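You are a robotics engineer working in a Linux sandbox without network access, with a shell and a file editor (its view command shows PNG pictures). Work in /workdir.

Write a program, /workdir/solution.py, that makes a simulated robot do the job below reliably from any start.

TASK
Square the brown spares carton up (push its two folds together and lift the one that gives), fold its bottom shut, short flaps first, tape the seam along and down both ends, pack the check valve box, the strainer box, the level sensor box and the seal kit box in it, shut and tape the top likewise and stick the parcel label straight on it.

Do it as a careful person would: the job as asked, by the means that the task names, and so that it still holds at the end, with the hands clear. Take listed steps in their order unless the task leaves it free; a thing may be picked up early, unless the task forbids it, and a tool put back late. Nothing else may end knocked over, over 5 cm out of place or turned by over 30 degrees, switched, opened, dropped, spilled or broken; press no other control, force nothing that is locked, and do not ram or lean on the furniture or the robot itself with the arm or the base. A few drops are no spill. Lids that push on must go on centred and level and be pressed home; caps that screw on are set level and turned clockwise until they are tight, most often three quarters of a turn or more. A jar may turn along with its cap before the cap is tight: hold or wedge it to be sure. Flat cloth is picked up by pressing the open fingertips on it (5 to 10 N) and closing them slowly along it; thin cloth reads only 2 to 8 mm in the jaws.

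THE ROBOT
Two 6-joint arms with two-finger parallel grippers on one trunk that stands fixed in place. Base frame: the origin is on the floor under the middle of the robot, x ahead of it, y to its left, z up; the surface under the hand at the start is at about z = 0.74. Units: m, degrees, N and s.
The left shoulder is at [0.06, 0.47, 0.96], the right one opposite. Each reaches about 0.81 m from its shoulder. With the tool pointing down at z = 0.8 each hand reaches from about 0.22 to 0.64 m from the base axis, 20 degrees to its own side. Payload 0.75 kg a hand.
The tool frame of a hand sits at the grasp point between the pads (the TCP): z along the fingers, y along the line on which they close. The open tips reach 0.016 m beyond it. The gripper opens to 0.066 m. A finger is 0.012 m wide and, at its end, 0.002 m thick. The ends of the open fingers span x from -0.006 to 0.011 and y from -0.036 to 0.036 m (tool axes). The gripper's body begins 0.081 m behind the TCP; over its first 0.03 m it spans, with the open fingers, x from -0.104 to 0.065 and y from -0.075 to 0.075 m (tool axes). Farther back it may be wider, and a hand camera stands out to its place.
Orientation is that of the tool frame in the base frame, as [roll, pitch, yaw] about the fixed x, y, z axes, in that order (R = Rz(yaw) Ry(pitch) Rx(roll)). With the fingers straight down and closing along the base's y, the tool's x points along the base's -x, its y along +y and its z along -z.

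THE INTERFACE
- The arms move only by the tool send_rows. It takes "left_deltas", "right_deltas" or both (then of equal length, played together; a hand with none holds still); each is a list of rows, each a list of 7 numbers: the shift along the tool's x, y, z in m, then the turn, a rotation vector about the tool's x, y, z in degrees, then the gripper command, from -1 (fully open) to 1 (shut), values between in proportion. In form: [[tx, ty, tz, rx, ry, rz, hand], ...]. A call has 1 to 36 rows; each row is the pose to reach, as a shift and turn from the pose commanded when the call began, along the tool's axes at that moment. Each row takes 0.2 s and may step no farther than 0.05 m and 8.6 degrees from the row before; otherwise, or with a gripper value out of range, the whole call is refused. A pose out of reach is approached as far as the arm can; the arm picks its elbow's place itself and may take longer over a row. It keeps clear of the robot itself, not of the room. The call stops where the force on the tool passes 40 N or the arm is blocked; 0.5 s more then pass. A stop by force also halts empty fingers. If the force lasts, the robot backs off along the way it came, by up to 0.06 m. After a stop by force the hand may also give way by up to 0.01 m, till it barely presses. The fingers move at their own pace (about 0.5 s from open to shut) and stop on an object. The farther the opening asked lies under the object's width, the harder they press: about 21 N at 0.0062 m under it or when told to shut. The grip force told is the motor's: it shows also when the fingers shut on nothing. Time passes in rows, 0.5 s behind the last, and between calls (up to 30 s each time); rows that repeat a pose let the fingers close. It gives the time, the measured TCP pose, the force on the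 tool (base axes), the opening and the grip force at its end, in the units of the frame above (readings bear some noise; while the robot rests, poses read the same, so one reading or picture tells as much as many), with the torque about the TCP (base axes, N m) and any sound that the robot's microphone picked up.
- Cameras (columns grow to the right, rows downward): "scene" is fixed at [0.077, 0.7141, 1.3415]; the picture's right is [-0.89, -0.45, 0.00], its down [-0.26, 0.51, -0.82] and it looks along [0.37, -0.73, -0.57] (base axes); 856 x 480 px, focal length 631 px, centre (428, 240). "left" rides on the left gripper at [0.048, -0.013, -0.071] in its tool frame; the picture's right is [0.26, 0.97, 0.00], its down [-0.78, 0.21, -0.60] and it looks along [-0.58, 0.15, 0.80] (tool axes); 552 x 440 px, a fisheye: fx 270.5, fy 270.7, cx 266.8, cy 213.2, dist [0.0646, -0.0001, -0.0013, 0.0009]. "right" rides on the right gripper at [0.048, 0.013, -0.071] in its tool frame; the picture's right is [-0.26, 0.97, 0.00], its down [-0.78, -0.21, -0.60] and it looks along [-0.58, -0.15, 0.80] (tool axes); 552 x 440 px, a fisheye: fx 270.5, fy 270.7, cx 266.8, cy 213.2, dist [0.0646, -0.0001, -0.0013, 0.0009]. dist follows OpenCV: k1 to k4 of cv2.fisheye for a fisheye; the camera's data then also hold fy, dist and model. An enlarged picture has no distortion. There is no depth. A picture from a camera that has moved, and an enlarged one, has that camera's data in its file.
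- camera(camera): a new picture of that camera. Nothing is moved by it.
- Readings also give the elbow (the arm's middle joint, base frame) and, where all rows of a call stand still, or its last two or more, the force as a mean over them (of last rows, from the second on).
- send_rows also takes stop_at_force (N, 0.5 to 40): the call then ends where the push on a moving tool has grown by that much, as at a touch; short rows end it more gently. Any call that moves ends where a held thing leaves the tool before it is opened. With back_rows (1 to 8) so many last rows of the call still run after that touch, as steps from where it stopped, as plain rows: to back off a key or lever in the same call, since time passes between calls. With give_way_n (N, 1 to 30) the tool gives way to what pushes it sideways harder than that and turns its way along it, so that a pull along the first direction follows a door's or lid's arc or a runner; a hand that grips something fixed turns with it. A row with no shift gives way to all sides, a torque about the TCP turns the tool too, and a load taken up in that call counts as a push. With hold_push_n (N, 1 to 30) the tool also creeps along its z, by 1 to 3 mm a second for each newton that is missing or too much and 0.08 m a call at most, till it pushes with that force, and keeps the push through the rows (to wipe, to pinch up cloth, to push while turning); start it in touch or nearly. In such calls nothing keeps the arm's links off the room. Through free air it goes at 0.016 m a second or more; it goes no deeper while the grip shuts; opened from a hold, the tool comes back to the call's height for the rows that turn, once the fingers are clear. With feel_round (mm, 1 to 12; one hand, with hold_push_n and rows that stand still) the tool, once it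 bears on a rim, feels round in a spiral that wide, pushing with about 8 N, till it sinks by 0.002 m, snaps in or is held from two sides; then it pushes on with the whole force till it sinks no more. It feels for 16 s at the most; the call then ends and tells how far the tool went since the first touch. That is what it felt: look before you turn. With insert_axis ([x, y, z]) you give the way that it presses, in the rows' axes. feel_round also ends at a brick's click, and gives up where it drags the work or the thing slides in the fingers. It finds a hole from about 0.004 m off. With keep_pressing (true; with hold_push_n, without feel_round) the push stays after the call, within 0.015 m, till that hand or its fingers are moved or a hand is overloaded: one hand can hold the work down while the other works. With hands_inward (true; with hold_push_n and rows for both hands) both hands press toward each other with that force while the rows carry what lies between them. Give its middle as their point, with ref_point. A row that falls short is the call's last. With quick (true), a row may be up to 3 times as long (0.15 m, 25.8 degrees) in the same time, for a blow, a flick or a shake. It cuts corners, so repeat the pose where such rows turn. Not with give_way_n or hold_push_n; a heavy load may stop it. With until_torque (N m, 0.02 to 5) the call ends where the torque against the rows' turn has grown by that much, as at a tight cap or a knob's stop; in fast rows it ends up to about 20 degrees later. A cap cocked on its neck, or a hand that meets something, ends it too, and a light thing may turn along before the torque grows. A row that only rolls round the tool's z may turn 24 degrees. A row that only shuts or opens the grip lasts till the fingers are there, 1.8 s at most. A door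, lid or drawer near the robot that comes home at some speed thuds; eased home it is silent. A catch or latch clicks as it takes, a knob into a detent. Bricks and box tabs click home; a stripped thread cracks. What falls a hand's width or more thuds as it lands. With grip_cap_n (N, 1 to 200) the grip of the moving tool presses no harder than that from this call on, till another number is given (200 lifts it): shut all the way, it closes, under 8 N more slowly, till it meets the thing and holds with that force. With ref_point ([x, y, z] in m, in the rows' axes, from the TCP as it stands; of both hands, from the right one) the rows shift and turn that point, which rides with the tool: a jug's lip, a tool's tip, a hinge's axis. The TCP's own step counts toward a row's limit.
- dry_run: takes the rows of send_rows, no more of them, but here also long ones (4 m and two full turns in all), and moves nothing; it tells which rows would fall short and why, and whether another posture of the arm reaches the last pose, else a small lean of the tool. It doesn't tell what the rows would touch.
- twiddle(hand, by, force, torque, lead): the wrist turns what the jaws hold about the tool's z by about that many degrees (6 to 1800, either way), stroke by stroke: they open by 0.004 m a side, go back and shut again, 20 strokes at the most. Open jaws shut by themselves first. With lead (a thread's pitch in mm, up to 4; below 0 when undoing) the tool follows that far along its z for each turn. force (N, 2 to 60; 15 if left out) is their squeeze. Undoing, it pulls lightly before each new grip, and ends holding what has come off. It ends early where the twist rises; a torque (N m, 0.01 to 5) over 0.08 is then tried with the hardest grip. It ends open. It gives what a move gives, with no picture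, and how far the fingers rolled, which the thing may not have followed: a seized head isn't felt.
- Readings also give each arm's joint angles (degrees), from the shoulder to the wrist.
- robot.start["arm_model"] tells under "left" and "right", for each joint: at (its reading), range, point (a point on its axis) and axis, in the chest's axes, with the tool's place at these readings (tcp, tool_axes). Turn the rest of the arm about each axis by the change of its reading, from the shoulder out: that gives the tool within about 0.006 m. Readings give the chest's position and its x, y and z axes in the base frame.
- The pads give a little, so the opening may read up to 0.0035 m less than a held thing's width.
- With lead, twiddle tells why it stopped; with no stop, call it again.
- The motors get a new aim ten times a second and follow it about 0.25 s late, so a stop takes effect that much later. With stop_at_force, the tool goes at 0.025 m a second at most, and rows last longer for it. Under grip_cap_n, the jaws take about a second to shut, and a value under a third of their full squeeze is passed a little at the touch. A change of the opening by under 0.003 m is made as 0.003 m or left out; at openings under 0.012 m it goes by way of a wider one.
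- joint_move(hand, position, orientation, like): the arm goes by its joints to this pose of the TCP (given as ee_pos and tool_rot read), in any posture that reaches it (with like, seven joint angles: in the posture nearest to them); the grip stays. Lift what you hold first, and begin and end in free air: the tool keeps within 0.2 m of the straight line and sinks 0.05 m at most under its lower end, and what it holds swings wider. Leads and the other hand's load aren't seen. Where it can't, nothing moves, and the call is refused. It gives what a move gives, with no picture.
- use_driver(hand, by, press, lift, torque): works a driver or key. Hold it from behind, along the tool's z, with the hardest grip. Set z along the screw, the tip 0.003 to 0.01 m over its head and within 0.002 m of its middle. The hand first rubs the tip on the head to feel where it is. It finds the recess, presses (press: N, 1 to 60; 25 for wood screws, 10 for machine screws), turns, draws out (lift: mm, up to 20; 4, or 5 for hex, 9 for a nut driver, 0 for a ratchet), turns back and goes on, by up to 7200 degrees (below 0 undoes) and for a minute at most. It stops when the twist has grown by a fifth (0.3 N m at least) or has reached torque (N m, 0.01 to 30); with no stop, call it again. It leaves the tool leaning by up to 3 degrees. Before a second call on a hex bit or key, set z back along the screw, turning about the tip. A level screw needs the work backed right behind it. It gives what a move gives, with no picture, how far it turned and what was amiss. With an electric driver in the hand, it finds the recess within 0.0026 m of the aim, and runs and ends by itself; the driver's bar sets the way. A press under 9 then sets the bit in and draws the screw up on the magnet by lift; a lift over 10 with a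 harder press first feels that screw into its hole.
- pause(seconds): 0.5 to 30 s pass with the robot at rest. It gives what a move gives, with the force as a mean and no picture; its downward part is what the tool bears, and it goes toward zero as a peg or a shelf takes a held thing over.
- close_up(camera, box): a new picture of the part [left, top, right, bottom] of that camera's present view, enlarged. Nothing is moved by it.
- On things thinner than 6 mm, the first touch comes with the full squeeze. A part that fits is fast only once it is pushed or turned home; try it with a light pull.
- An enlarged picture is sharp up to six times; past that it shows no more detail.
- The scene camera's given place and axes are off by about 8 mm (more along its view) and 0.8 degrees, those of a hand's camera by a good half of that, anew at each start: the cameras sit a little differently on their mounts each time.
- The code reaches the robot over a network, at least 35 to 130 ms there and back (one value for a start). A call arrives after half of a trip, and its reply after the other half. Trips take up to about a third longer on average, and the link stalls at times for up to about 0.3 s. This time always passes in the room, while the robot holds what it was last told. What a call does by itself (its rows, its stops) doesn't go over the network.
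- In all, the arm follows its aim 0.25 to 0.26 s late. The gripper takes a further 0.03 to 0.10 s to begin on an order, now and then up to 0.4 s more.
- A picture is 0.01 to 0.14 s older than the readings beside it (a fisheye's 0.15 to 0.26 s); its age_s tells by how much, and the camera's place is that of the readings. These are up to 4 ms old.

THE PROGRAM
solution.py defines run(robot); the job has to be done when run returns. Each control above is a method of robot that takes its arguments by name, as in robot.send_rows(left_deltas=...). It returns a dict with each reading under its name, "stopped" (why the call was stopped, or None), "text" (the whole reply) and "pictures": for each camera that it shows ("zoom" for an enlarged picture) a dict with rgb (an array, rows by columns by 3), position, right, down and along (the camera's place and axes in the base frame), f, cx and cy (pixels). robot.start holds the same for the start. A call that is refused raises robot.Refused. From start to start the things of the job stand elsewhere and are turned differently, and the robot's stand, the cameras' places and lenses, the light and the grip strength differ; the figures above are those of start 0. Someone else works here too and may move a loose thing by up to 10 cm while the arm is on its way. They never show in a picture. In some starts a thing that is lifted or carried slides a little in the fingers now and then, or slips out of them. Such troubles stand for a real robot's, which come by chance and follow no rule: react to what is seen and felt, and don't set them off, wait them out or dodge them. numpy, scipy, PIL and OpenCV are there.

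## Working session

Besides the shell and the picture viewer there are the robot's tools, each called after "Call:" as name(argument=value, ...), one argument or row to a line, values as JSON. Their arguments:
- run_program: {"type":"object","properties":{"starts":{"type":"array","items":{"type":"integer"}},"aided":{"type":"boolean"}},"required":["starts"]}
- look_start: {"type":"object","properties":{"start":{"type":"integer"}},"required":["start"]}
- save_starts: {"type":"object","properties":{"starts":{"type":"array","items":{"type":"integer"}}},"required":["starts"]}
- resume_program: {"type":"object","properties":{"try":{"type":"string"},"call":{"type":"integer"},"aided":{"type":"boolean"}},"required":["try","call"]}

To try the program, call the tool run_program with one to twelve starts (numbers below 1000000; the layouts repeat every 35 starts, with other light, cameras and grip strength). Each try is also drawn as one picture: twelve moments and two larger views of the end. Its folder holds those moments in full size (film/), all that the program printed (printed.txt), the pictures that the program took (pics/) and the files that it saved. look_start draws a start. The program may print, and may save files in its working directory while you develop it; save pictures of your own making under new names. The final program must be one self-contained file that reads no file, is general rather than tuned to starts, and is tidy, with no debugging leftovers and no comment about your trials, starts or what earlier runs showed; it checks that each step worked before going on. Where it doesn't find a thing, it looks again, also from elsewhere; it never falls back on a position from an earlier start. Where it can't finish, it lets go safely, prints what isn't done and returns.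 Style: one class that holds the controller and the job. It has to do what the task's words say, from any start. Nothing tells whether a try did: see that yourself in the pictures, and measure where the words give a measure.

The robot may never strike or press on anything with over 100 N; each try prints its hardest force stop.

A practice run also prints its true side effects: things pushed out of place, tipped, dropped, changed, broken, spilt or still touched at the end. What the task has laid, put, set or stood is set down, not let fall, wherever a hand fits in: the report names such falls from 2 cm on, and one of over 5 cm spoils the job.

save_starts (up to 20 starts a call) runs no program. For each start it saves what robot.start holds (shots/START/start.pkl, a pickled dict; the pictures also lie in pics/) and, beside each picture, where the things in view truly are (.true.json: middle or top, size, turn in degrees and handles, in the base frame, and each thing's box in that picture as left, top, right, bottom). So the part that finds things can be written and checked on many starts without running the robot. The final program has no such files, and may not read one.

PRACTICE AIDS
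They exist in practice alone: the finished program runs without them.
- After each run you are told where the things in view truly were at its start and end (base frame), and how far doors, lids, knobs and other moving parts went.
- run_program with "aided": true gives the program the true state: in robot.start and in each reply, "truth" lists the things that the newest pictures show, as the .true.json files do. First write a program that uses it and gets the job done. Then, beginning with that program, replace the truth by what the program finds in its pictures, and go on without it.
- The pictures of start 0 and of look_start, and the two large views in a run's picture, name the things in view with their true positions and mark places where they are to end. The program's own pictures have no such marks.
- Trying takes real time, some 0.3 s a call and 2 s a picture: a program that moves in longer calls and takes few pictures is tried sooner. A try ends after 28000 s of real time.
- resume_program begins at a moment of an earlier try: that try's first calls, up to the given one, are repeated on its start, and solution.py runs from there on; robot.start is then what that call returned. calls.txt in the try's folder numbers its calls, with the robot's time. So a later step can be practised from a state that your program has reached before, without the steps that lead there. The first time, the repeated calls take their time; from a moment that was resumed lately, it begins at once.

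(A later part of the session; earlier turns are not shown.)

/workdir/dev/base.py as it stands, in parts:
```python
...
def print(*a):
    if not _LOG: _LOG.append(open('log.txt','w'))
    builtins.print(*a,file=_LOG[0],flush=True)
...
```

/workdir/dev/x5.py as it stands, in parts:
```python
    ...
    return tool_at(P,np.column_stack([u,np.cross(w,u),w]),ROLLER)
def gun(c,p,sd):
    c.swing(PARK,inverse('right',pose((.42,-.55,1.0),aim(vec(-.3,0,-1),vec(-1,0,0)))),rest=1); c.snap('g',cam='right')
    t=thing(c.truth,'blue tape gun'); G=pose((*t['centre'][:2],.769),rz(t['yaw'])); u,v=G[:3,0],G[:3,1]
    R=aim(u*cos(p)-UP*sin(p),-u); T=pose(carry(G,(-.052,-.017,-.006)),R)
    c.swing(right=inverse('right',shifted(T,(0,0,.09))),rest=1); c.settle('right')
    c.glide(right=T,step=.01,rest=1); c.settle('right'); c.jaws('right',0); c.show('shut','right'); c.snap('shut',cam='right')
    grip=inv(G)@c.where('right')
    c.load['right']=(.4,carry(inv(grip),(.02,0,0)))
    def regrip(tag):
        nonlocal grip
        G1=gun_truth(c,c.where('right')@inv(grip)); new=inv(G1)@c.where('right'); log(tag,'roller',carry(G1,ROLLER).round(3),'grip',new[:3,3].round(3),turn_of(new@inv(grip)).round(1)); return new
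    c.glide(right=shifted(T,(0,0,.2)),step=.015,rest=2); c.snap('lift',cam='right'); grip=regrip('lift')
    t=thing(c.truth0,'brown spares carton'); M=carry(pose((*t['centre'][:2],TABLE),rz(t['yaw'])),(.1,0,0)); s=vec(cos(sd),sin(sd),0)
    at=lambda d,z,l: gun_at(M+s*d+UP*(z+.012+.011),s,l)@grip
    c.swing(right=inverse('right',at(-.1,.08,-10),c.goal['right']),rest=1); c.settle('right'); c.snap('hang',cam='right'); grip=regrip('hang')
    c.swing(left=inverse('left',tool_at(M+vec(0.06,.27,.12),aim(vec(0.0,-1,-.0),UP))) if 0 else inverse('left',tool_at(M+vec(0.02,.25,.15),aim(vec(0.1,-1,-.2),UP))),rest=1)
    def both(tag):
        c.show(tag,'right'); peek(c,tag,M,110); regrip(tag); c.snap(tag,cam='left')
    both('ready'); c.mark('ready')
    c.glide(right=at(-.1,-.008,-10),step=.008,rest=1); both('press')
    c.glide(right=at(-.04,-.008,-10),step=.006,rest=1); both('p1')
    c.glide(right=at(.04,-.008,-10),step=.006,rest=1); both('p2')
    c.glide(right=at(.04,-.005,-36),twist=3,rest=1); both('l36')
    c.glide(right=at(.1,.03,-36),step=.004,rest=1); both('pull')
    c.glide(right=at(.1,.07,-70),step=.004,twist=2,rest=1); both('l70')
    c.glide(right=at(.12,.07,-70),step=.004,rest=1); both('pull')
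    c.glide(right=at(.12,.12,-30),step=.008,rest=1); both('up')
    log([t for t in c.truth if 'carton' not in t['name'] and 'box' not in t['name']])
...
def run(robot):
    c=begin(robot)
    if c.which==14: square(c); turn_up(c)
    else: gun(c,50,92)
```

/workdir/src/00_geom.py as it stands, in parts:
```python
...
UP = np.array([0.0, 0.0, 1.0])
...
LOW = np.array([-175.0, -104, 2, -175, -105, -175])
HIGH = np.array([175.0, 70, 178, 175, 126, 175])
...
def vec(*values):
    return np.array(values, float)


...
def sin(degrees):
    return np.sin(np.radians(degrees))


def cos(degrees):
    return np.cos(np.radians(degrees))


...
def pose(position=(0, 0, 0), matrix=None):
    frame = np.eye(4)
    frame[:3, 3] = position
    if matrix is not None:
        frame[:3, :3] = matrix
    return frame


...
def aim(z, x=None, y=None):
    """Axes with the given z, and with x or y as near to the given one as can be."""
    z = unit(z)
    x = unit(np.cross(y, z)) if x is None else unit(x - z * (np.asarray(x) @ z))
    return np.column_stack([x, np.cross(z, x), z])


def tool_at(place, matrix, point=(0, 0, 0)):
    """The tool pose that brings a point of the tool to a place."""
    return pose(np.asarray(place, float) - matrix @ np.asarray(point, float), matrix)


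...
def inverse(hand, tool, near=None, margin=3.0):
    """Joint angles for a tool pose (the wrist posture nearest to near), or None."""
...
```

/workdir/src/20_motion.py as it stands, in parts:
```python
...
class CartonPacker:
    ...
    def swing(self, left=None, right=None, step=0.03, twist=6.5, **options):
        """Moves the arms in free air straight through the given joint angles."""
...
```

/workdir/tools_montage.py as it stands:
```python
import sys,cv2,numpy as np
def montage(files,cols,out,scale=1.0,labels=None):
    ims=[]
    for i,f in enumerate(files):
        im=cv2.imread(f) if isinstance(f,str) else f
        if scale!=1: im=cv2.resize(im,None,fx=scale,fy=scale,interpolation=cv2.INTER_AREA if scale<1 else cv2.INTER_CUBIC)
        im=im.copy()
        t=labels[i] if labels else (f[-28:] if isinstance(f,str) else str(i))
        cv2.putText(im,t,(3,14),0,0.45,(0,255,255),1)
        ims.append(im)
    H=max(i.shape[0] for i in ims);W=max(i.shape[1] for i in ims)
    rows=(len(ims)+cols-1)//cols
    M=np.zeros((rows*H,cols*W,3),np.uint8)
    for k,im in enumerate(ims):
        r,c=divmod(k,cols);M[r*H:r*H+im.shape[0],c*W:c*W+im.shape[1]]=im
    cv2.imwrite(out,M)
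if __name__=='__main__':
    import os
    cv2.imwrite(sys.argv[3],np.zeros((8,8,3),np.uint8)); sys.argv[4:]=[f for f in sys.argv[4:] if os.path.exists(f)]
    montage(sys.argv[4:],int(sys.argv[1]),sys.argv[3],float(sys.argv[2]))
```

```bash
cd /workdir; python3 - <<'E'
s=open('dev/x5.py').read()
s=s.replace("def gun(c,p,sd):","def gun(c,p,sd,flip):").replace("R=aim(u*cos(p)-UP*sin(p),-u); T","R=aim(u*cos(p)-UP*sin(p),u if flip else -u); T")
s=s.replace("else: gun(c,50,92)","elif c.which==30: gun(c,50,178,0)\n    else: gun(c,55,100,1)")
s=s.replace("c.swing(left=inverse('left',tool_at(M+vec(0.06,.27,.12),aim(vec(0.0,-1,-.0),UP))) if 0 else inverse('left',tool_at(M+vec(0.02,.25,.15),aim(vec(0.1,-1,-.2),UP))),rest=1)",
 "c.swing(left=inverse('left',tool_at(M+(vec(-0.1,.3,.15) if flip else vec(-.03,.2,.12)),aim(vec(0.4 if flip else .1,-1,-.5),-UP))),rest=1)")
s=s.replace("(.1,0,0)); s=","(.1,0.01,0)); s=")
open('dev/x5.py','w').write(s)
E
./mk dev/x5.py; timeout 100 python3 dev/mock.py 30 22; cut -c1-150 tmp/mock/log.txt | grep ' r p='
```

```text
30 FAILED   File "solution.py", line 355, in swing
    return self.follow(paths, **options)
           ~~~~~~~~~~~^^^^^^^^^^^^^^^^^^
  File "solution.py", line 296, in follow
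    count = max(len(path) for path in paths.values()) + rest
            ~~~^^^^^^^^^^^^^^^^^^^^^^^^^^^^^^^^^^^^^^
ValueError: max() iterable argument is empty

22 FAILED           ~~~^^^^^^^^^^^^
  File "solution.py", line 493, in gun
    c.glide(right=at(.04,-.008,-10),step=.006,rest=1); both('p2')
    ~~~~~~~^^^^^^^^^^^^^^^^^^^^^^^^^^^^^^^^^^^^^^^^^^
  File "solution.py", line 340, in glide
    raise Trouble(f"the {hand} hand cannot reach {way[leg + 1][:3, 3].round(3)}")
<run_path>.Trouble: the right hand cannot reach [ 0.466 -0.291  0.94 ]

[10] shut r p=[ 0.473 -0.527  0.762] e=[ 0  0 -1] a=[0.1 0.1 0. ] F=[-1  0  0] o=0.0 q=[ -16   27  133  132   21 -152]
[9] shut r p=[ 0.573 -0.52   0.763] e=[0 0 0] a=[-0.  -0.1  0. ] F=[0 0 0] o=0.0 q=[-14  38 103  63  25  87]
[18] ready r p=[ 0.49  -0.429  1.031] e=[0 0 3] a=[-0.  -0.4 -0. ] F=[0 0 0] o=0.0 q=[ -1 -12 127  54  18 -47]
[21] press r p=[ 0.489 -0.427  0.932] e=[-1  2 -8] a=[0.4 0.9 0.4] F=[0 0 0] o=0.0 q=[  -1    0  135  117   17 -113]
[24] p1 r p=[ 0.48  -0.369  0.944] e=[0 1 4] a=[ 0.2 -0.8  0.2] F=[0 0 0] o=0.0 q=[  11   -3  136  153   10 -141]
```

```bash
cd /workdir; cat dev/an.py; cat > dev/an_tape.py <<'E'
exec(open('/workdir/dev/an.py').read())
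ROLLER=vec(.1415,-.0505,0)
def gun_at(P,s,lean):
    u=-UP*cos(lean)-s*sin(lean); w=np.cross(UP,s)
    return tool_at(P,np.column_stack([u,np.cross(w,u),w]),ROLLER)
def grip(p,flip):
    return pose((-.052,-.017,-.006),aim(vec(cos(p),0,-sin(p)),vec(1 if flip else -1,0,0)))
WAY=[(-.15,-.04,0),(-.122,-.04,0),(-.122,.012,0),(-.06,.012,-10),(0,.012,-10),(.06,.012,-10),(.11,.012,-20),(.16,.012,-35),(.16,-.02,-35),(.17,.03,-35)]
def score(g,sd,M):
    s=vec(cos(sd),sin(sd),0); best=-99
    for near in (vec(0,0,90,0,60,0),vec(0,0,90,90,60,0),vec(0,0,90,-90,60,0),vec(0,0,90,0,-60,0),vec(0,0,90,90,-60,0)):
        q=near; m=99; first=1; Q=[]
        for d,z,l in WAY:
            q2=inverse('right',gun_at(M+s*d+UP*z,s,l)@g,q,0)
            if q2 is None or (not first and abs(q2-q).max()>70): m=-50; break
            q=q2; first=0; Q.append(q); m=min(m,(q-LOW).min(),(HIGH-q).min(),abs(q[4])-10,(q[2]-25))
        if m>best: best,BQ=m,Q
    return best,BQ
if __name__=='__main__':
  for flip in (0,1):
    for p in (48,70,90):
        g=grip(p,flip); print('flip',flip,'p',p)
        for M in ((.38,-.05),(.42,-.15),(.42,-.28)):
            print('  ',M,' '.join(f"{sd}:{min(score(g,sd,vec(*M,z))[0] for z in (.9115,.84)):.0f}" for sd in range(0,360,15) if min(score(g,sd,vec(*M,z))[0] for z in (.9115,.84))>0))
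E
timeout 500 python3 dev/an_tape.py
```

```text
import sys,os,glob
sys.path.insert(0,'/workdir'); os.chdir('/workdir')
exec(''.join(open(f).read() for f in sorted(glob.glob('src/*.py')) if '99_' not in f)+open('dev/devtail.py').read()+open('dev/consts.py').read())
from tools_montage import montage
cv2.imwrite('tmp/m.png',np.zeros((8,8,3),np.uint8))
def load(f): return pickle.load(open(f,'rb'))
flip 0 p 48
   (0.38, -0.05) 60:24 75:37 90:21 105:4 150:16 165:23
   (0.42, -0.15) 30:9 45:23 60:39 75:26 90:9 135:11 150:31 165:24
   (0.42, -0.28) 15:7 30:18 45:33 60:29 75:13 120:11 135:31 150:45 165:33 180:8
flip 0 p 70
   (0.38, -0.05) 60:25 75:36 90:43 105:19 150:7 165:27 180:18
   (0.42, -0.15) 30:3 45:18 60:36 75:36 90:25 135:2 150:24 165:35 180:15
   (0.42, -0.28) 30:12 45:28 60:24 75:21 120:2 135:26 150:44 165:37 180:26
flip 0 p 90
   (0.38, -0.05) 60:13 75:24 90:31 105:31 150:18 165:32 180:19
   (0.42, -0.15) 45:12 60:28 75:32 90:29 105:4 135:12 150:32 165:30 180:17
   (0.42, -0.28) 30:6 45:21 60:18 75:14 120:10 135:28 150:34 165:31 180:21 195:4
flip 1 p 48
   (0.38, -0.05) 60:24 75:33 90:21 105:4 135:11 150:23 165:23
   (0.42, -0.15) 30:9 45:23 60:27 75:26 90:9 120:7 135:18 150:31 165:24
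   (0.42, -0.28) 15:7 30:15 45:22 60:29 75:13 120:17 135:31 150:45 165:33 180:8
flip 1 p 70
   (0.38, -0.05) 60:24 75:27 90:40 105:19 150:7 165:27 180:18
   (0.42, -0.15) 30:3 45:18 60:20 75:34 90:25 135:2 150:24 165:35 180:15
   (0.42, -0.28) 30:9 45:13 60:24 75:21 120:2 135:26 150:44 165:37 180:26
flip 1 p 90
   (0.38, -0.05) 60:13 75:17 90:27 105:36 120:21 135:20 150:22 165:32 180:19
   (0.42, -0.15) 45:12 60:12 75:22 90:29 105:23 120:22 135:22 150:33 165:30 180:17
   (0.42, -0.28) 30:6 45:3 60:17 75:14 90:18 105:21 120:22 135:29 150:34 165:31 180:21 195:4
```

```bash
cd /workdir; python3 - <<'E'
s=open('dev/x5.py').read()
s=s.replace("elif c.which==30: gun(c,50,178,0)\n    else: gun(c,55,100,1)","else: gun(c,50,68,0)")
s=s.replace("vec(-.03,.2,.12)),aim(vec(0.4 if flip else .1,-1,-.5)","vec(-.06,.24,.13)),aim(vec(0.4 if flip else .35,-1,-.5)")
s=s.replace("(.1,0.01,0)); s=","(.08,0.0,0)); s=")
open('dev/x5.py','w').write(s)
E
./mk dev/x5.py; timeout 100 python3 dev/mock.py 22; cut -c1-150 tmp/mock/log.txt | grep ' r p='
```

```text
22 ok t=63
[9] shut r p=[ 0.574 -0.52   0.764] e=[1 0 1] a=[-0.  -0.1 -0. ] F=[0 0 0] o=0.0 q=[ -15   38  105   79   26 -110]
[16] ready r p=[ 0.388 -0.402  1.029] e=[0 0 2] a=[ 0.1 -0.3  0.1] F=[0 0 0] o=0.0 q=[ 31 -27 136 -53  42 -87]
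[19] press r p=[ 0.388 -0.403  0.933] e=[-1 -1 -6] a=[-0.4  0.9 -0.2] F=[0 0 0] o=0.0 q=[ 31 -14 147 -79  33 -54]
[22] p1 r p=[ 0.412 -0.346  0.937] e=[ 1  0 -3] a=[-0.3  0.3 -0.5] F=[0 0 0] o=0.0 q=[ 39  -5 137 -75  39 -52]
[25] p2 r p=[ 0.442 -0.272  0.937] e=[ 1  0 -2] a=[-0.4  0.1 -0.3] F=[0 0 0] o=0.0 q=[ 46   6 122 -69  45 -55]
[28] l36 r p=[ 0.414 -0.344  0.894] e=[ 1 -3 -1] a=[ 0.  -0.1 -0.7] F=[0 0 0] o=0.0 q=[  32    1  149 -134   34   23]
[31] pull r p=[ 0.437 -0.285  0.927] e=[ 2  1 -3] a=[-0.2  0.2 -0.3] F=[0 0 0] o=0.0 q=[  40    2  137 -109   31    0]
[34] l70 r p=[ 0.415 -0.337  0.865] e=[-1 -3 -3] a=[ 0.   0.3 -0.6] F=[0 0 0] o=0.0 q=[  26   24  155 -171   75   78]
[37] pull r p=[ 0.424 -0.317  0.865] e=[ 1 -1 -3] a=[-0.1  0.  -0.5] F=[0 0 0] o=0.0 q=[  30   24  151 -166   72   77]
[40] up r p=[ 0.45  -0.252  1.036] e=[1 1 2] a=[ 0.1 -0.1 -0.2] F=[0 0 0] o=0.0 q=[ 44  -5 119 -65  39 -53]
```

Call:
run_program(
  starts=[14,22],
  aided=true,
)

```text
start 14: the program ran to its end; ended at 85 s after 42 calls; force stops 0; side effects: none; picture: runs/019_start14/film.png
truly, at the start (base frame, m): brown spares carton middle [0.417, -0.181, 0.742], turned -88.0 degrees; check valve box middle [0.47, 0.027, 0.757], turned -165.0 degrees; brown spares carton inside top [0.375, -0.183, 0.818], turned -88.0 degrees; strainer box middle [0.405, 0.126, 0.76], turned 55.0 degrees; level sensor box middle [0.302, 0.059, 0.755], turned 96.0 degrees; seal kit box middle [0.488, 0.253, 0.754], turned 151.0 degrees; parcel label middle [0.577, 0.062, 0.815], turned -93.0 degrees; brown spares carton left bottom flap middle [0.333, -0.149, 0.748], turned to 0.0 degrees (shut 90.0, open 0.0); brown spares carton left wall middle [0.415, -0.146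, 0.748], turned to 2.0 degrees (shut 90.0, open 0.0); brown spares carton front bottom flap middle [0.33, -0.185, 0.742], turned to 0.0 degrees (shut 90.0, open 0.0); brown spares carton left top flap middle [0.498, -0.143, 0.748], turned to 0.0 degrees (shut 90.0, open 0.0); brown spares carton front top flap middle [0.503, -0.178, 0.742], turned to 0.0 degrees (shut 90.0, open 0.0); brown spares carton back bottom flap middle [0.336, -0.334, 0.751], turned to 0.0 degrees (shut 90.0, open 0.0); brown spares carton back wall middle [0.422, -0.331, 0.751], turned to 178.0 degrees (shut 90.0, open 0.0); brown spares carton back top flap middle [0.508, -0.328, 0.751], turned to 0.0 degrees (shut 90.0, open 0.0); label feeder middle [0.603, 0.061, 0.777], turned -93.0 degrees
truly, at the end (base frame, m): brown spares carton middle [0.374, -0.199, 0.864], turned -67.0 degrees; check valve box middle [0.47, 0.027, 0.757], turned -165.0 degrees; brown spares carton inside top [0.444, -0.168, 0.906], turned -67.0 degrees; strainer box middle [0.405, 0.127, 0.76], turned 55.0 degrees; level sensor box middle [0.302, 0.059, 0.755], turned 96.0 degrees; seal kit box middle [0.488, 0.253, 0.754], turned 151.0 degrees; parcel label middle [0.577, 0.062, 0.815], turned -93.0 degrees; brown spares carton left wall middle [0.407, -0.091, 0.864], turned to 69.8 degrees (shut 90.0, open 0.0); brown spares carton right wall middle [0.495, -0.297, 0.864], turned to 69.8 degrees (shut 90.0, open 0.0); brown spares carton left bottom flap middle [0.407, -0.091, 0.946], turned to 0.0 degrees (shut 90.0, open 0.0); brown spares carton left top flap middle [0.407, -0.091, 0.782], turned to 0.0 degrees (shut 90.0, open 0.0); brown spares carton right bottom flap middle [0.494, -0.297, 0.946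], turned to -0.0 degrees (shut 90.0, open 0.0); brown spares carton right top flap middle [0.494, -0.297, 0.782], turned to -0.0 degrees (shut 90.0, open 0.0); brown spares carton back wall middle [0.527, -0.189, 0.864], turned to 110.2 degrees (shut 90.0, open 0.0); label feeder middle [0.603, 0.061, 0.777], turned -93.0 degrees; brown spares carton front bottom flap middle [0.374, -0.199, 0.95], turned to 0.4 degrees (shut 90.0, open 0.0)
truly, parts that move: brown spares carton left bottom flap turns from 90 (shut) to 0 (open) degrees: 0 at the start, 0 to 0 on the way, 0 at the end; brown spares carton left wall turns from 90 (shut) to 0 (open) degrees: 2 at the start, 2 to 135.1 on the way, 69.8 at the end; brown spares carton front bottom flap turns from 90 (shut) to 0 (open) degrees: 0 at the start, 0 to 0.5 on the way, 0.4 at the end; brown spares carton left top flap turns from 90 (shut) to 0 (open) degrees: 0 at the start, 0 to 0 on the way, 0 at the end; brown spares carton front top flap turns from 90 (shut) to 0 (open) degrees: 0 at the start, 0 to 0.8 on the way, 0.8 at the end; brown spares carton back bottom flap turns from 90 (shut) to 0 (open) degrees: 0 at the start, 0 to 0 on the way, 0 at the end; brown spares carton back wall turns from 90 (shut) to 0 (open) degrees: 178 at the start, 45 to 178 on the way, 110.2 at the end; brown spares carton back top flap turns from 90 (shut) to 0 (open) degrees: 0 at the start, 0 to 0 on the way, 0 at the end

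start 22: the program ran to its end; ended at 65 s after 42 calls; force stops 0; side effects: pk gun is still touched; picture: runs/019_start22/film.png
truly, at the start (base frame, m): brown spares carton middle [0.444, -0.166, 0.742], turned -89.0 degrees; check valve box middle [0.391, 0.05, 0.757], turned 105.0 degrees; brown spares carton inside top [0.402, -0.167, 0.818], turned -89.0 degrees; strainer box middle [0.503, 0.172, 0.76], turned -176.0 degrees; level sensor box middle [0.554, -0.001, 0.755], turned -164.0 degrees; seal kit box middle [0.383, 0.154, 0.754], turned -39.0 degrees; parcel label middle [0.639, 0.126, 0.815], turned -85.0 degrees; brown spares carton left bottom flap middle [0.361, -0.132, 0.748], turned to 0.0 degrees (shut 90.0, open 0.0); brown spares carton front bottom flap middle [0.357, -0.167, 0.742], turned to 0.0 degrees (shut 90.0, open 0.0); brown spares carton left wall middle [0.443, -0.131, 0.748], turned to 2.0 degrees (shut 90.0, open 0.0); brown spares carton back bottom flap middle [0.359, -0.317, 0.751], turned to 0.0 degrees (shut 90.0, open 0.0); brown spares carton back wall middle [0.445, -0.316, 0.751], turned to 178.0 degrees (shut 90.0, open 0.0); brown spares carton left top flap middle [0.526, -0.13, 0.748], turned to 0.0 degrees (shut 90.0, open 0.0); brown spares carton right bottom flap middle [0.363, -0.352, 0.744], turned to -0.0 degrees (shut 90.0, open 0.0); brown spares carton front top flap middle [0.53, -0.165, 0.742], turned to 0.0 degrees (shut 90.0, open 0.0); brown spares carton right wall middle [0.446, -0.351, 0.744], turned to 2.0 degrees (shut 90.0, open 0.0)
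truly, at the end (base frame, m): brown spares carton middle [0.444, -0.166, 0.742], turned -89.0 degrees; check valve box middle [0.391, 0.05, 0.757], turned 105.0 degrees; brown spares carton inside top [0.402, -0.167, 0.818], turned -89.0 degrees; strainer box middle [0.503, 0.172, 0.76], turned -176.0 degrees; level sensor box middle [0.554, -0.001, 0.755], turned -164.0 degrees; seal kit box middle [0.383, 0.154, 0.754], turned -39.0 degrees; parcel label middle [0.639, 0.126, 0.815], turned -85.0 degrees; blue tape gun middle [0.447, -0.244, 0.979], turned 70.0 degrees; brown spares carton left bottom flap middle [0.361, -0.132, 0.748], turned to 0.0 degrees (shut 90.0, open 0.0); brown spares carton left wall middle [0.443, -0.131, 0.748], turned to 2.0 degrees (shut 90.0, open 0.0); brown spares carton front bottom flap middle [0.357, -0.167, 0.742], turned to 0.0 degrees (shut 90.0, open 0.0); brown spares carton left top flap middle [0.526, -0.13, 0.748], turned to 0.0 degrees (shut 90.0, open 0.0); brown spares carton front top flap middle [0.53, -0.165, 0.742], turned to 0.0 degrees (shut 90.0, open 0.0); brown spares carton back wall middle [0.445, -0.316, 0.751], turned to 178.0 degrees (shut 90.0, open 0.0); brown spares carton back top flap middle [0.532, -0.315, 0.751], turned to 0.0 degrees (shut 90.0, open 0.0); brown spares carton back bottom flap middle [0.359, -0.317, 0.751], turned to 0.0 degrees (shut 90.0, open 0.0)
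truly, parts that move: brown spares carton left bottom flap turns from 90 (shut) to 0 (open) degrees: 0 at the start, 0 to 0 on the way, 0 at the end; brown spares carton front bottom flap turns from 90 (shut) to 0 (open) degrees: 0 at the start, 0 to 0 on the way, 0 at the end; brown spares carton left wall turns from 90 (shut) to 0 (open) degrees: 2 at the start, 2 to 2 on the way, 2 at the end; brown spares carton back bottom flap turns from 90 (shut) to 0 (open) degrees: 0 at the start, 0 to 0 on the way, 0 at the end; brown spares carton back wall turns from 90 (shut) to 0 (open) degrees: 178 at the start, 178 to 178 on the way, 178 at the end; brown spares carton left top flap turns from 90 (shut) to 0 (open) degrees: 0 at the start, 0 to 0 on the way, 0 at the end; brown spares carton right bottom flap turns from 90 (shut) to 0 (open) degrees: -0 at the start, -0 to -0 on the way, 0 at the end; brown spares carton front top flap turns from 90 (shut) to 0 (open) degrees: 0 at the start, 0 to 0 on the way, 0 at the end
```

```bash
cd /workdir; ./lg 019_start14; ./lg 019_start22 | sed -E 's/C=\[[^]]*\] yaw [-0-9.]+ tilt [0-9]+//' ; ./mt 019_start22 4 0.5 20 21 23 24 26 27 29 30 32 33 35 36 38 39 41 42
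```

```text
[8] down l p=[ 0.412 -0.048  0.752] e=[ 0 -1 -1] a=[-0.1 -0.2  0.2] F=[ 4 -4  2] o=0.0 q=[47 55 72 59 33  5]
[8] down r p=[ 0.425 -0.437  0.782] e=[-1  1 -1] a=[ 0.  -0.   0.1] F=[ 2 -1  5] o=0.066 q=[-15  32 112  47  60 -51]
[9] touch l p=[ 0.413 -0.057  0.751] e=[ 0  5 -2] a=[0.1 0.1 0.4] F=[-14  19   7] o=0.0 q=[48 56 70 56 33  9]
[9] touch r p=[ 0.425 -0.42   0.779] e=[ 0 -4 -4] a=[-0.1  0.4 -0.3] F=[ 11 -10  -5] o=0.066 q=[-13  32 113  49  59 -50]
[10] lift l p=[ 0.413 -0.057  0.751] e=[ 0  5 -2] a=[0.1 0.1 0.3] F=[-12  18   8] o=0.0 q=[48 56 69 56 33  9]
[10] lift r p=[ 0.426 -0.417  0.821] e=[  1 -11  -3] a=[-1.  -0.3 -0.8] F=[ 10 -12  -8] o=0.066 q=[-12  25 114  47  61 -44]
    [11] lift C=[0.419, -0.177, 0.755] yaw -88.0 tilt 6 lw=2 
    [13] 90 C=[0.42, -0.177, 0.743] yaw -89.0 tilt 1 lw=89 rw=89
[15] press r p=[ 0.421 -0.256  0.909] e=[1 3 9] a=[ 0.7 -1.1  0. ] F=[ 4  2 18] o=0.066 q=[29 16 98  4 65 25]
    [16] press C=[0.42, -0.178, 0.743] yaw -89.0 tilt 1 lw=91 rw=91
    [18] over C=[0.42, -0.178, 0.742] yaw -89.0 tilt 0 lw=90 rw=90
== mark top call 18 t 28.1 wall 28
[19] o r p=[ 0.422 -0.139  0.866] e=[ 7 -3 20] a=[ 1.  -1.7 -0.4] F=[-13 -17  22] o=0.066 q=[41 30 83  3 64 38]
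    [20] o C=[0.423, -0.166, 0.742] yaw -88.0 tilt 0 lw=135 rw=135
    [22] b C=[0.416, -0.197, 0.742] yaw -87.0 tilt 0 ftf=1 lw=98 rw=98
    [24] rest C=[0.415, -0.198, 0.742] yaw -87.0 tilt 0 lw=85 rw=85
    [26] rest C=[0.415, -0.198, 0.742] yaw -87.0 tilt 0 lw=85 rw=85
== mark rest call 26 t 52.8 wall 49
    [30] near C=[0.415, -0.198, 0.742] yaw -87.0 tilt 0 lw=88 rw=88
[31] squeeze l p=[ 0.413 -0.071  0.847] e=[ 5  6 -7] a=[0.6 0.2 0.2] F=[-11  22   5] o=0.0 q=[47 46 76 74 35 -4]
[31] squeeze r p=[ 0.423 -0.325  0.846] e=[ 2 -5 -1] a=[ 0.1  0.3 -0.6] F=[  9 -12  -8] o=0.0658 q=[ -9  47 110  81  96 -68]
    [32] squeeze C=[0.417, -0.197, 0.742] yaw -87.0 tilt 0 lw=90 rw=90
== mark held call 32 t 61.3 wall 57
[33] up l p=[ 0.416 -0.07   0.924] e=[  7   7 -14] a=[1.2 0.5 0.7] F=[-1  8 -9] o=0.0 q=[47 39 73 59 39 13]
[33] up r p=[ 0.423 -0.324  0.927] e=[ 1 -4 -3] a=[-0.1  0.3 -1. ] F=[ 12 -10 -11] o=0.0658 q=[ -9  33 114  82  98 -58]
    [34] up C=[0.418, -0.196, 0.821] yaw -88.0 tilt 1 lw=88 rw=88
[35] rolled l p=[ 0.443 -0.07   0.932] e=[ 4  5 -6] a=[ 0.7 -0.1  0.2] F=[-15  18   1] o=0.0 q=[45 42 66 57 43 16]
[35] rolled r p=[ 0.453 -0.324  0.93 ] e=[ 2 -6  0] a=[-0.1 -0.2 -1. ] F=[-6 -5  2] o=0.0658 q=[ -8  36 107  83  98  36]
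    [36] rolled C=[0.338, -0.2, 0.92] yaw -87.0 tilt 89 lw=88 rw=88
== mark air call 36 t 68.7 wall 67
[37] set l p=[ 0.441 -0.075  0.869] e=[3 0 1] a=[0.  0.2 0.2] F=[ 3 -1  4] o=0.0 q=[45 48 67 66 39  4]
[37] set r p=[ 0.451 -0.317  0.867] e=[ 0 -1  0] a=[ 0.1 -0.1  0. ] F=[ 3 -3  6] o=0.066 q=[ -5  32 108  70  77  40]
    [38] set C=[0.374, -0.199, 0.864] yaw -67.0 tilt 90 lw=70 rw=70
== mark set call 38 t 71.8 wall 71
    [40] free C=[0.374, -0.199, 0.864] yaw -67.0 tilt 90 lw=70 rw=70
    [42] free C=[0.374, -0.199, 0.864] yaw -67.0 tilt 90 lw=70 rw=70
== mark free call 42 t 85.3 wall 81
    [4] g  gun=[0.611, -0.48, 0.769] y28.0 t0 rw=2
[10] shut r p=[ 0.574 -0.52   0.763] e=[1 0 0] a=[-0.2 -0.2 -0.1] F=[-9  1  7] o=0.0216 q=[ -15   38  105   79   26 -110]
    [11] shut  gun=[0.614, -0.48, 0.77] y29.0 t1 rw=2
    [13] lift  gun=[0.609, -0.475, 0.96] y29.0 t1 rw=2
lift roller [ 0.757 -0.45   0.96 ] grip [-0.052 -0.017 -0.004] [-0.3  1.1 -0.7]
    [15] hang  gun=[0.381, -0.408, 0.97] y66.0 t90 lw=2 rw=2
hang roller [ 0.411 -0.339  0.84 ] grip [-0.054 -0.019 -0.004] [-0.8 -0.4  0.6]
[16] ready r p=[ 0.387 -0.401  1.026] e=[ 0  0 -2] a=[-0.1  0.2  0.3] F=[ 7  4 -3] o=0.0216 q=[ 31 -27 138 -56  41 -84]
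    [17] ready  gun=[0.379, -0.409, 0.969] y67.0 t90 lw=2 rw=2
ready roller [ 0.407 -0.341  0.838] grip [-0.054 -0.02  -0.005] [ 0.2  0.1 -0.7]
    [18] ready  gun=[0.379, -0.409, 0.969] y67.0 t90 lw=2 rw=2
== mark ready call 18 t 35.0 wall 33
[19] press r p=[ 0.389 -0.4    0.946] e=[1 1 4] a=[ 1.  -1.1 -0.6] F=[1 2 7] o=0.0216 q=[ 31 -16 147 -82  32 -52]
    [20] press  gun=[0.383, -0.405, 0.891] y67.0 t90 lw=2 rw=2
press roller [ 0.413 -0.333  0.763] grip [-0.053 -0.018 -0.004] [-0.4  0.5  0.3]
    [21] press  gun=[0.383, -0.405, 0.891] y67.0 t90 lw=2 rw=2
[22] p1 r p=[ 0.412 -0.345  0.948] e=[2 0 5] a=[ 1.1 -0.9 -0.5] F=[-8 -9  4] o=0.0216 q=[ 39  -7 138 -77  38 -51]
    [23] p1  gun=[0.405, -0.351, 0.892] y70.0 t90 lw=2 rw=2
p1 roller [ 0.432 -0.277  0.764] grip [-0.053 -0.019 -0.004] [2.2 0.9 0.9]
    [24] p1  gun=[0.405, -0.351, 0.892] y70.0 t90 lw=2 rw=2
[25] p2 r p=[ 0.441 -0.271  0.947] e=[1 0 5] a=[ 1.1 -0.6 -0.5] F=[ -7 -10   2] o=0.0216 q=[ 46   5 123 -71  44 -53]
    [26] p2  gun=[0.435, -0.276, 0.892] y71.0 t90 lw=2 rw=2
p2 roller [ 0.461 -0.2    0.765] grip [-0.052 -0.019 -0.004] [3.1 0.9 1.5]
    [27] p2  gun=[0.435, -0.276, 0.892] y71.0 t90 lw=2 rw=2
[28] l36 r p=[ 0.413 -0.34   0.9  ] e=[1 1 2] a=[-0.1 -0.1  0.2] F=[2 2 4] o=0.0216 q=[  33    0  150 -136   34   23]
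    [29] l36  gun=[0.415, -0.323, 0.848] y69.0 t90 lw=2 rw=2
l36 roller [ 0.46  -0.207  0.764] grip [-0.052 -0.018 -0.004] [0.5 0.6 0.6]
    [30] l36  gun=[0.415, -0.323, 0.848] y69.0 t90 lw=2 rw=2
[31] pull r p=[ 0.433 -0.287  0.928] e=[-1 -2 -4] a=[-0.8  0.5  0.2] F=[-9 -9 -2] o=0.0216 q=[  40    1  138 -112   32    2]
    [32] pull  gun=[0.435, -0.271, 0.876] y70.0 t90 lw=2 rw=2
pull roller [ 0.477 -0.155  0.791] grip [-0.052 -0.018 -0.004] [1.6 0.8 0.7]
    [33] pull  gun=[0.435, -0.27, 0.876] y70.0 t90 lw=2 rw=2
[34] l70 r p=[ 0.414 -0.335  0.869] e=[ 0  0 -2] a=[-1.1  0.1  0. ] F=[6 5 3] o=0.0216 q=[  26   23  155 -170   76   76]
    [35] l70  gun=[0.428, -0.294, 0.834] y69.0 t91 lw=2 rw=2
l70 roller [ 0.481 -0.154  0.831] grip [-0.053 -0.017 -0.003] [1.1 0.9 0.4]
    [36] l70  gun=[0.428, -0.294, 0.834] y69.0 t91 lw=2 rw=2
[37] pull r p=[ 0.42  -0.318  0.869] e=[-1 -1 -1] a=[-1.   0.2  0.2] F=[-8 -6  5] o=0.0216 q=[  30   23  152 -166   73   76]
    [38] pull  gun=[0.433, -0.277, 0.834] y69.0 t91 lw=2 rw=2
pull roller [ 0.486 -0.136  0.831] grip [-0.052 -0.018 -0.003] [1.3 0.9 0.2]
    [39] pull  gun=[0.433, -0.277, 0.834] y69.0 t91 lw=2 rw=2
[40] up r p=[ 0.447 -0.254  1.034] e=[-1 -1 -3] a=[-0.6  0.3  0.4] F=[-6 -9 -9] o=0.0216 q=[ 44  -6 120 -67  38 -52]
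    [41] up  gun=[0.447, -0.244, 0.979] y70.0 t90 lw=2
up roller [ 0.486 -0.138  0.88 ] grip [-0.052 -0.019 -0.003] [ 1.4  0.7 -0. ]
    [42] up  gun=[0.447, -0.244, 0.979] y70.0 t90 lw=2
[{'name': 'parcel label', 'centre': [0.639, 0.126, 0.815], 'size': [0.076, 0.114, 0.0], 'yaw': -85.0, 'tilt': 0, 'foot_top_z': [0.814, 0.816]}, {'name': 'blue tape gun', 'centre': [0.447, -0.244, 0.97
```

View /workdir/tmp/m.png

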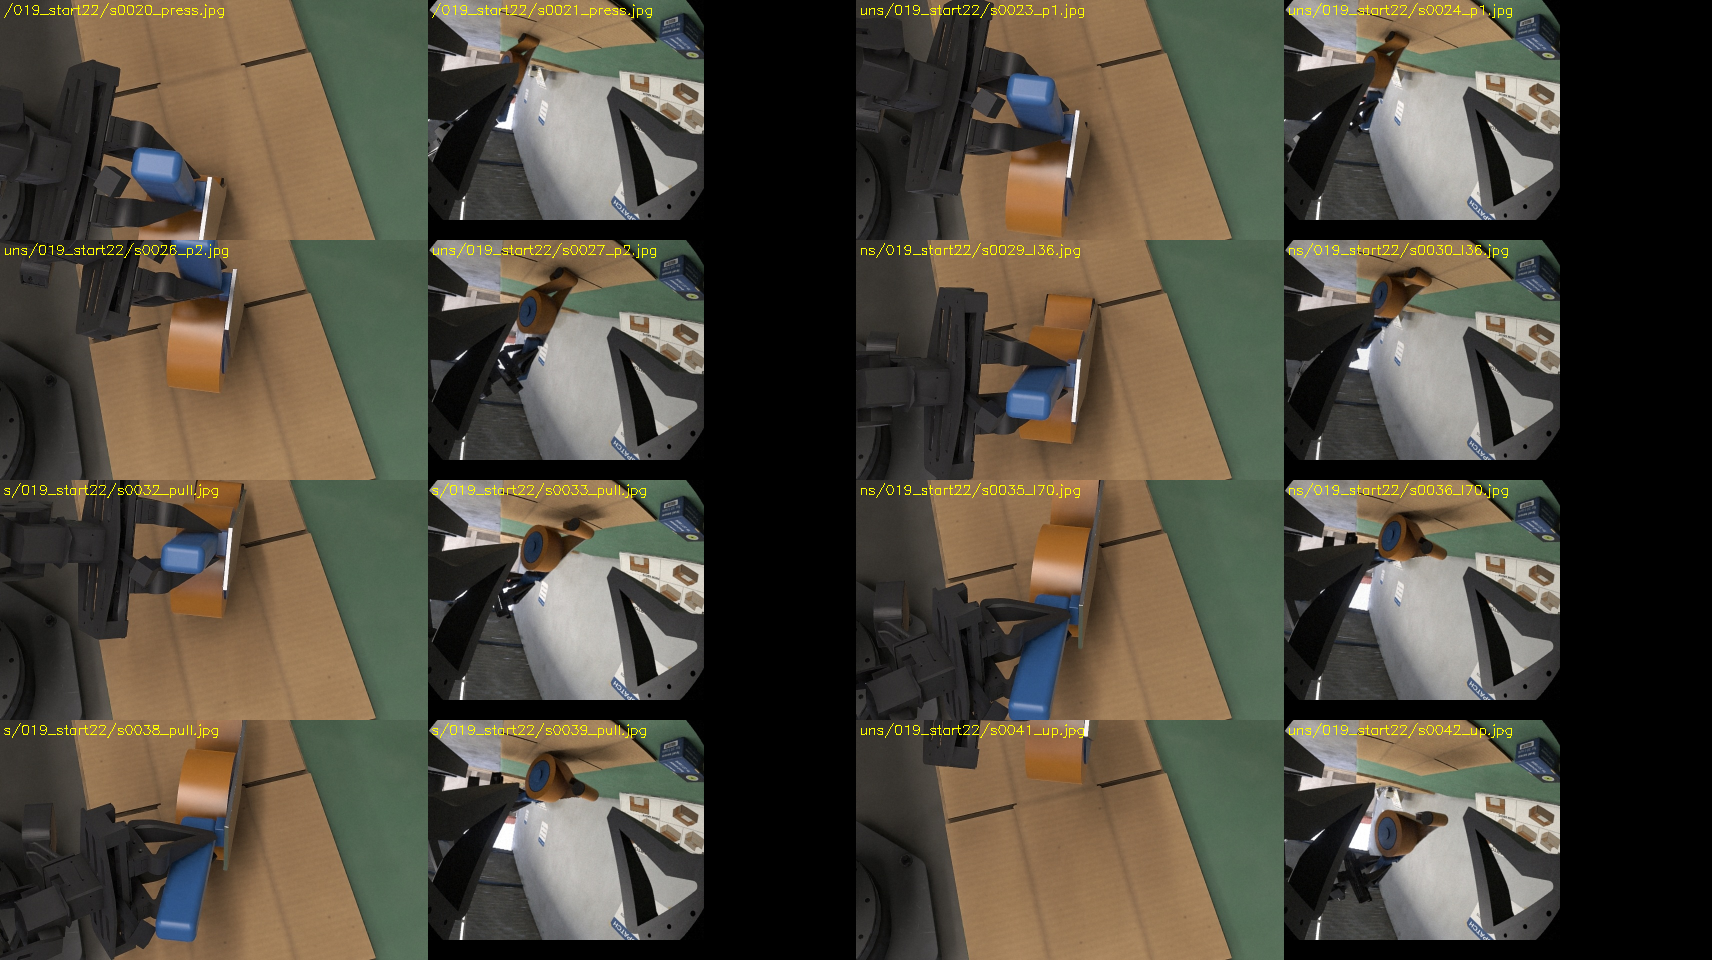

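```bash
cd /workdir; python3 tools_montage.py 2 1 tmp/m.png runs/003_start10/z1.png runs/003_start10/z1a.png runs/003_start10/z1b.png runs/003_start10/z1c.png; python3 tools_montage.py 2 1 tmp/m2.png runs/004_start10/gz.png runs/004_start10/hz0.png runs/004_start10/hz1.png runs/004_start10/hz2.png
```

```text
(no output)
```

View /workdir/tmp/m.png

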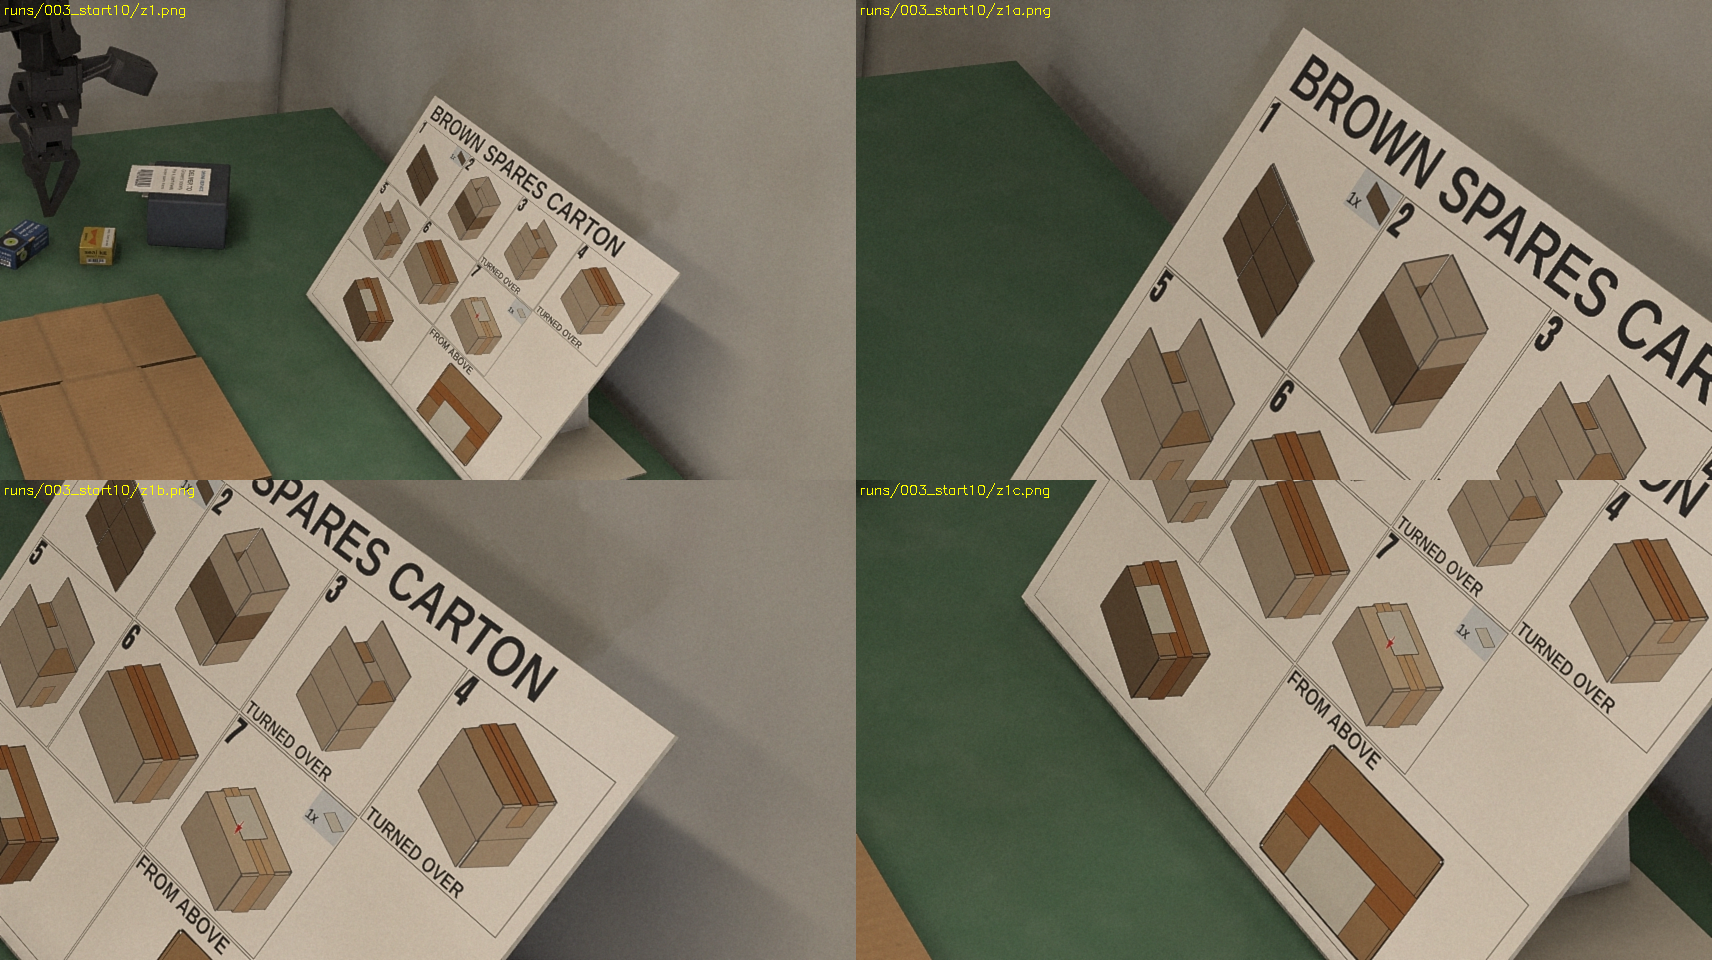

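View /workdir/tmp/m2.png

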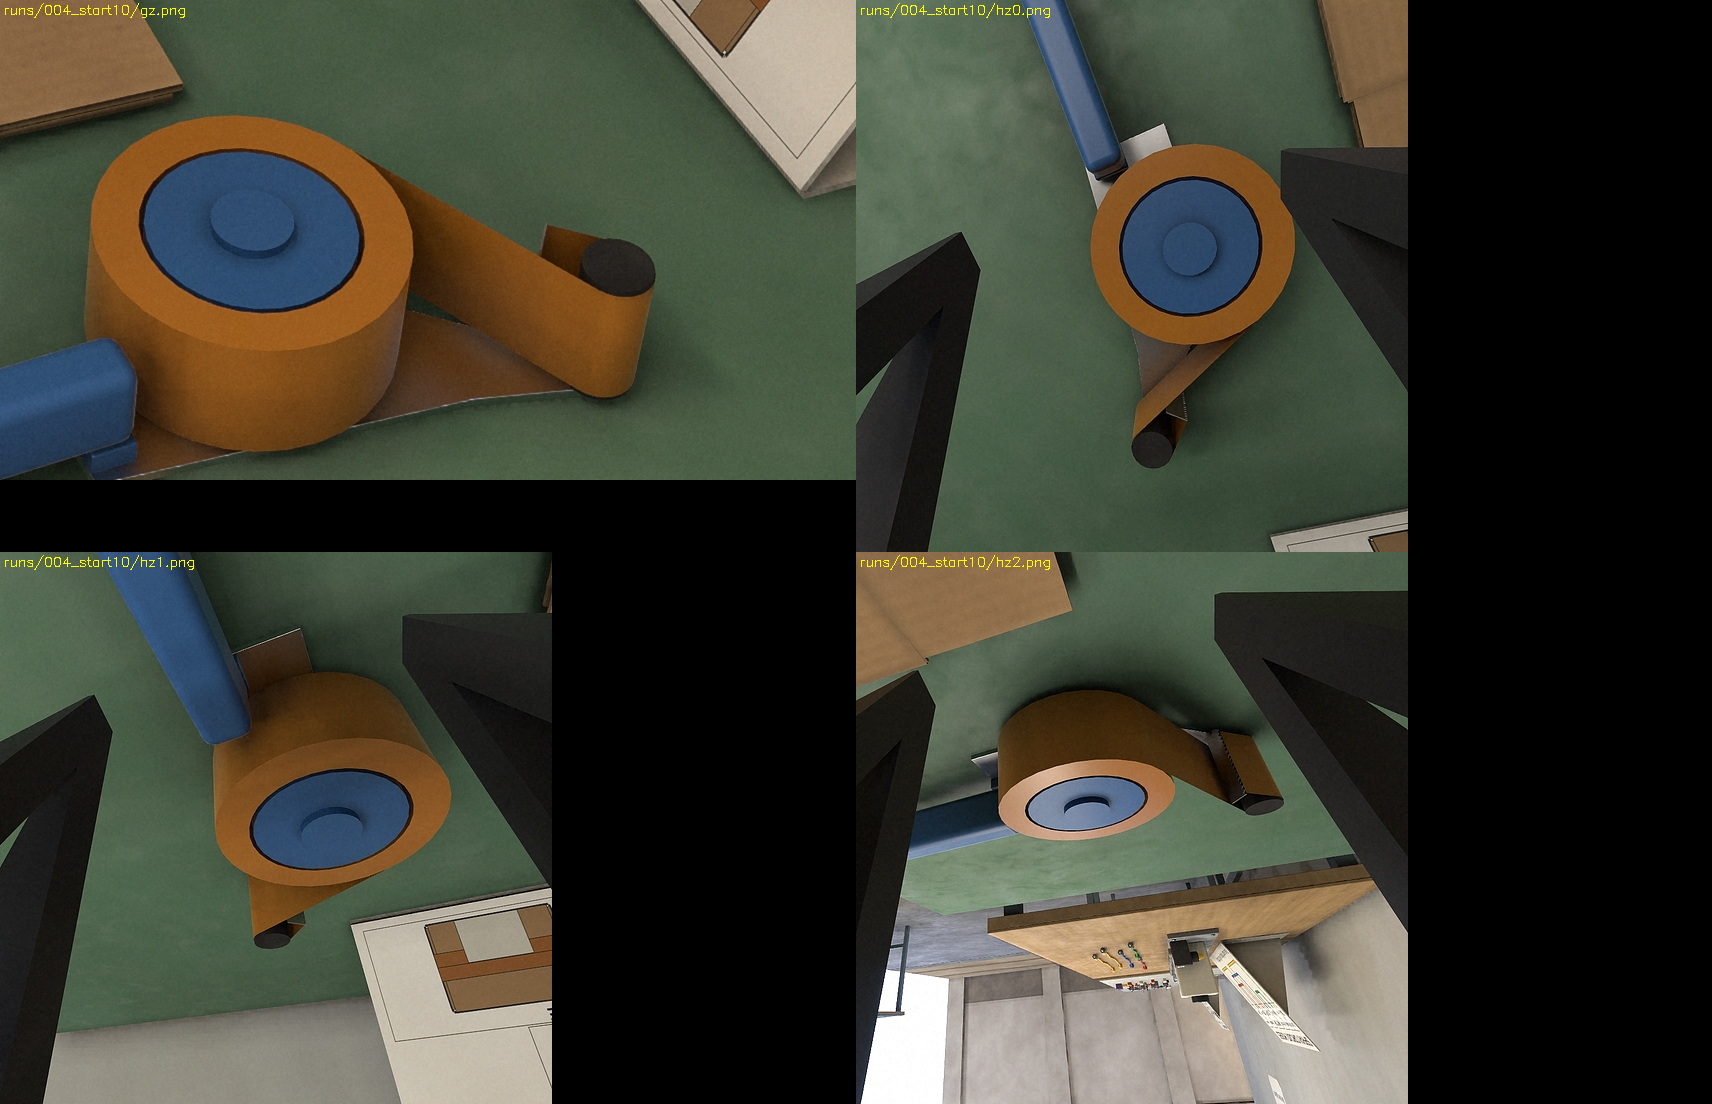

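```bash
cd /workdir; ./mt 019_start14 3 0.65 16 20 32 34 36 38
```

```text
(no output)
```

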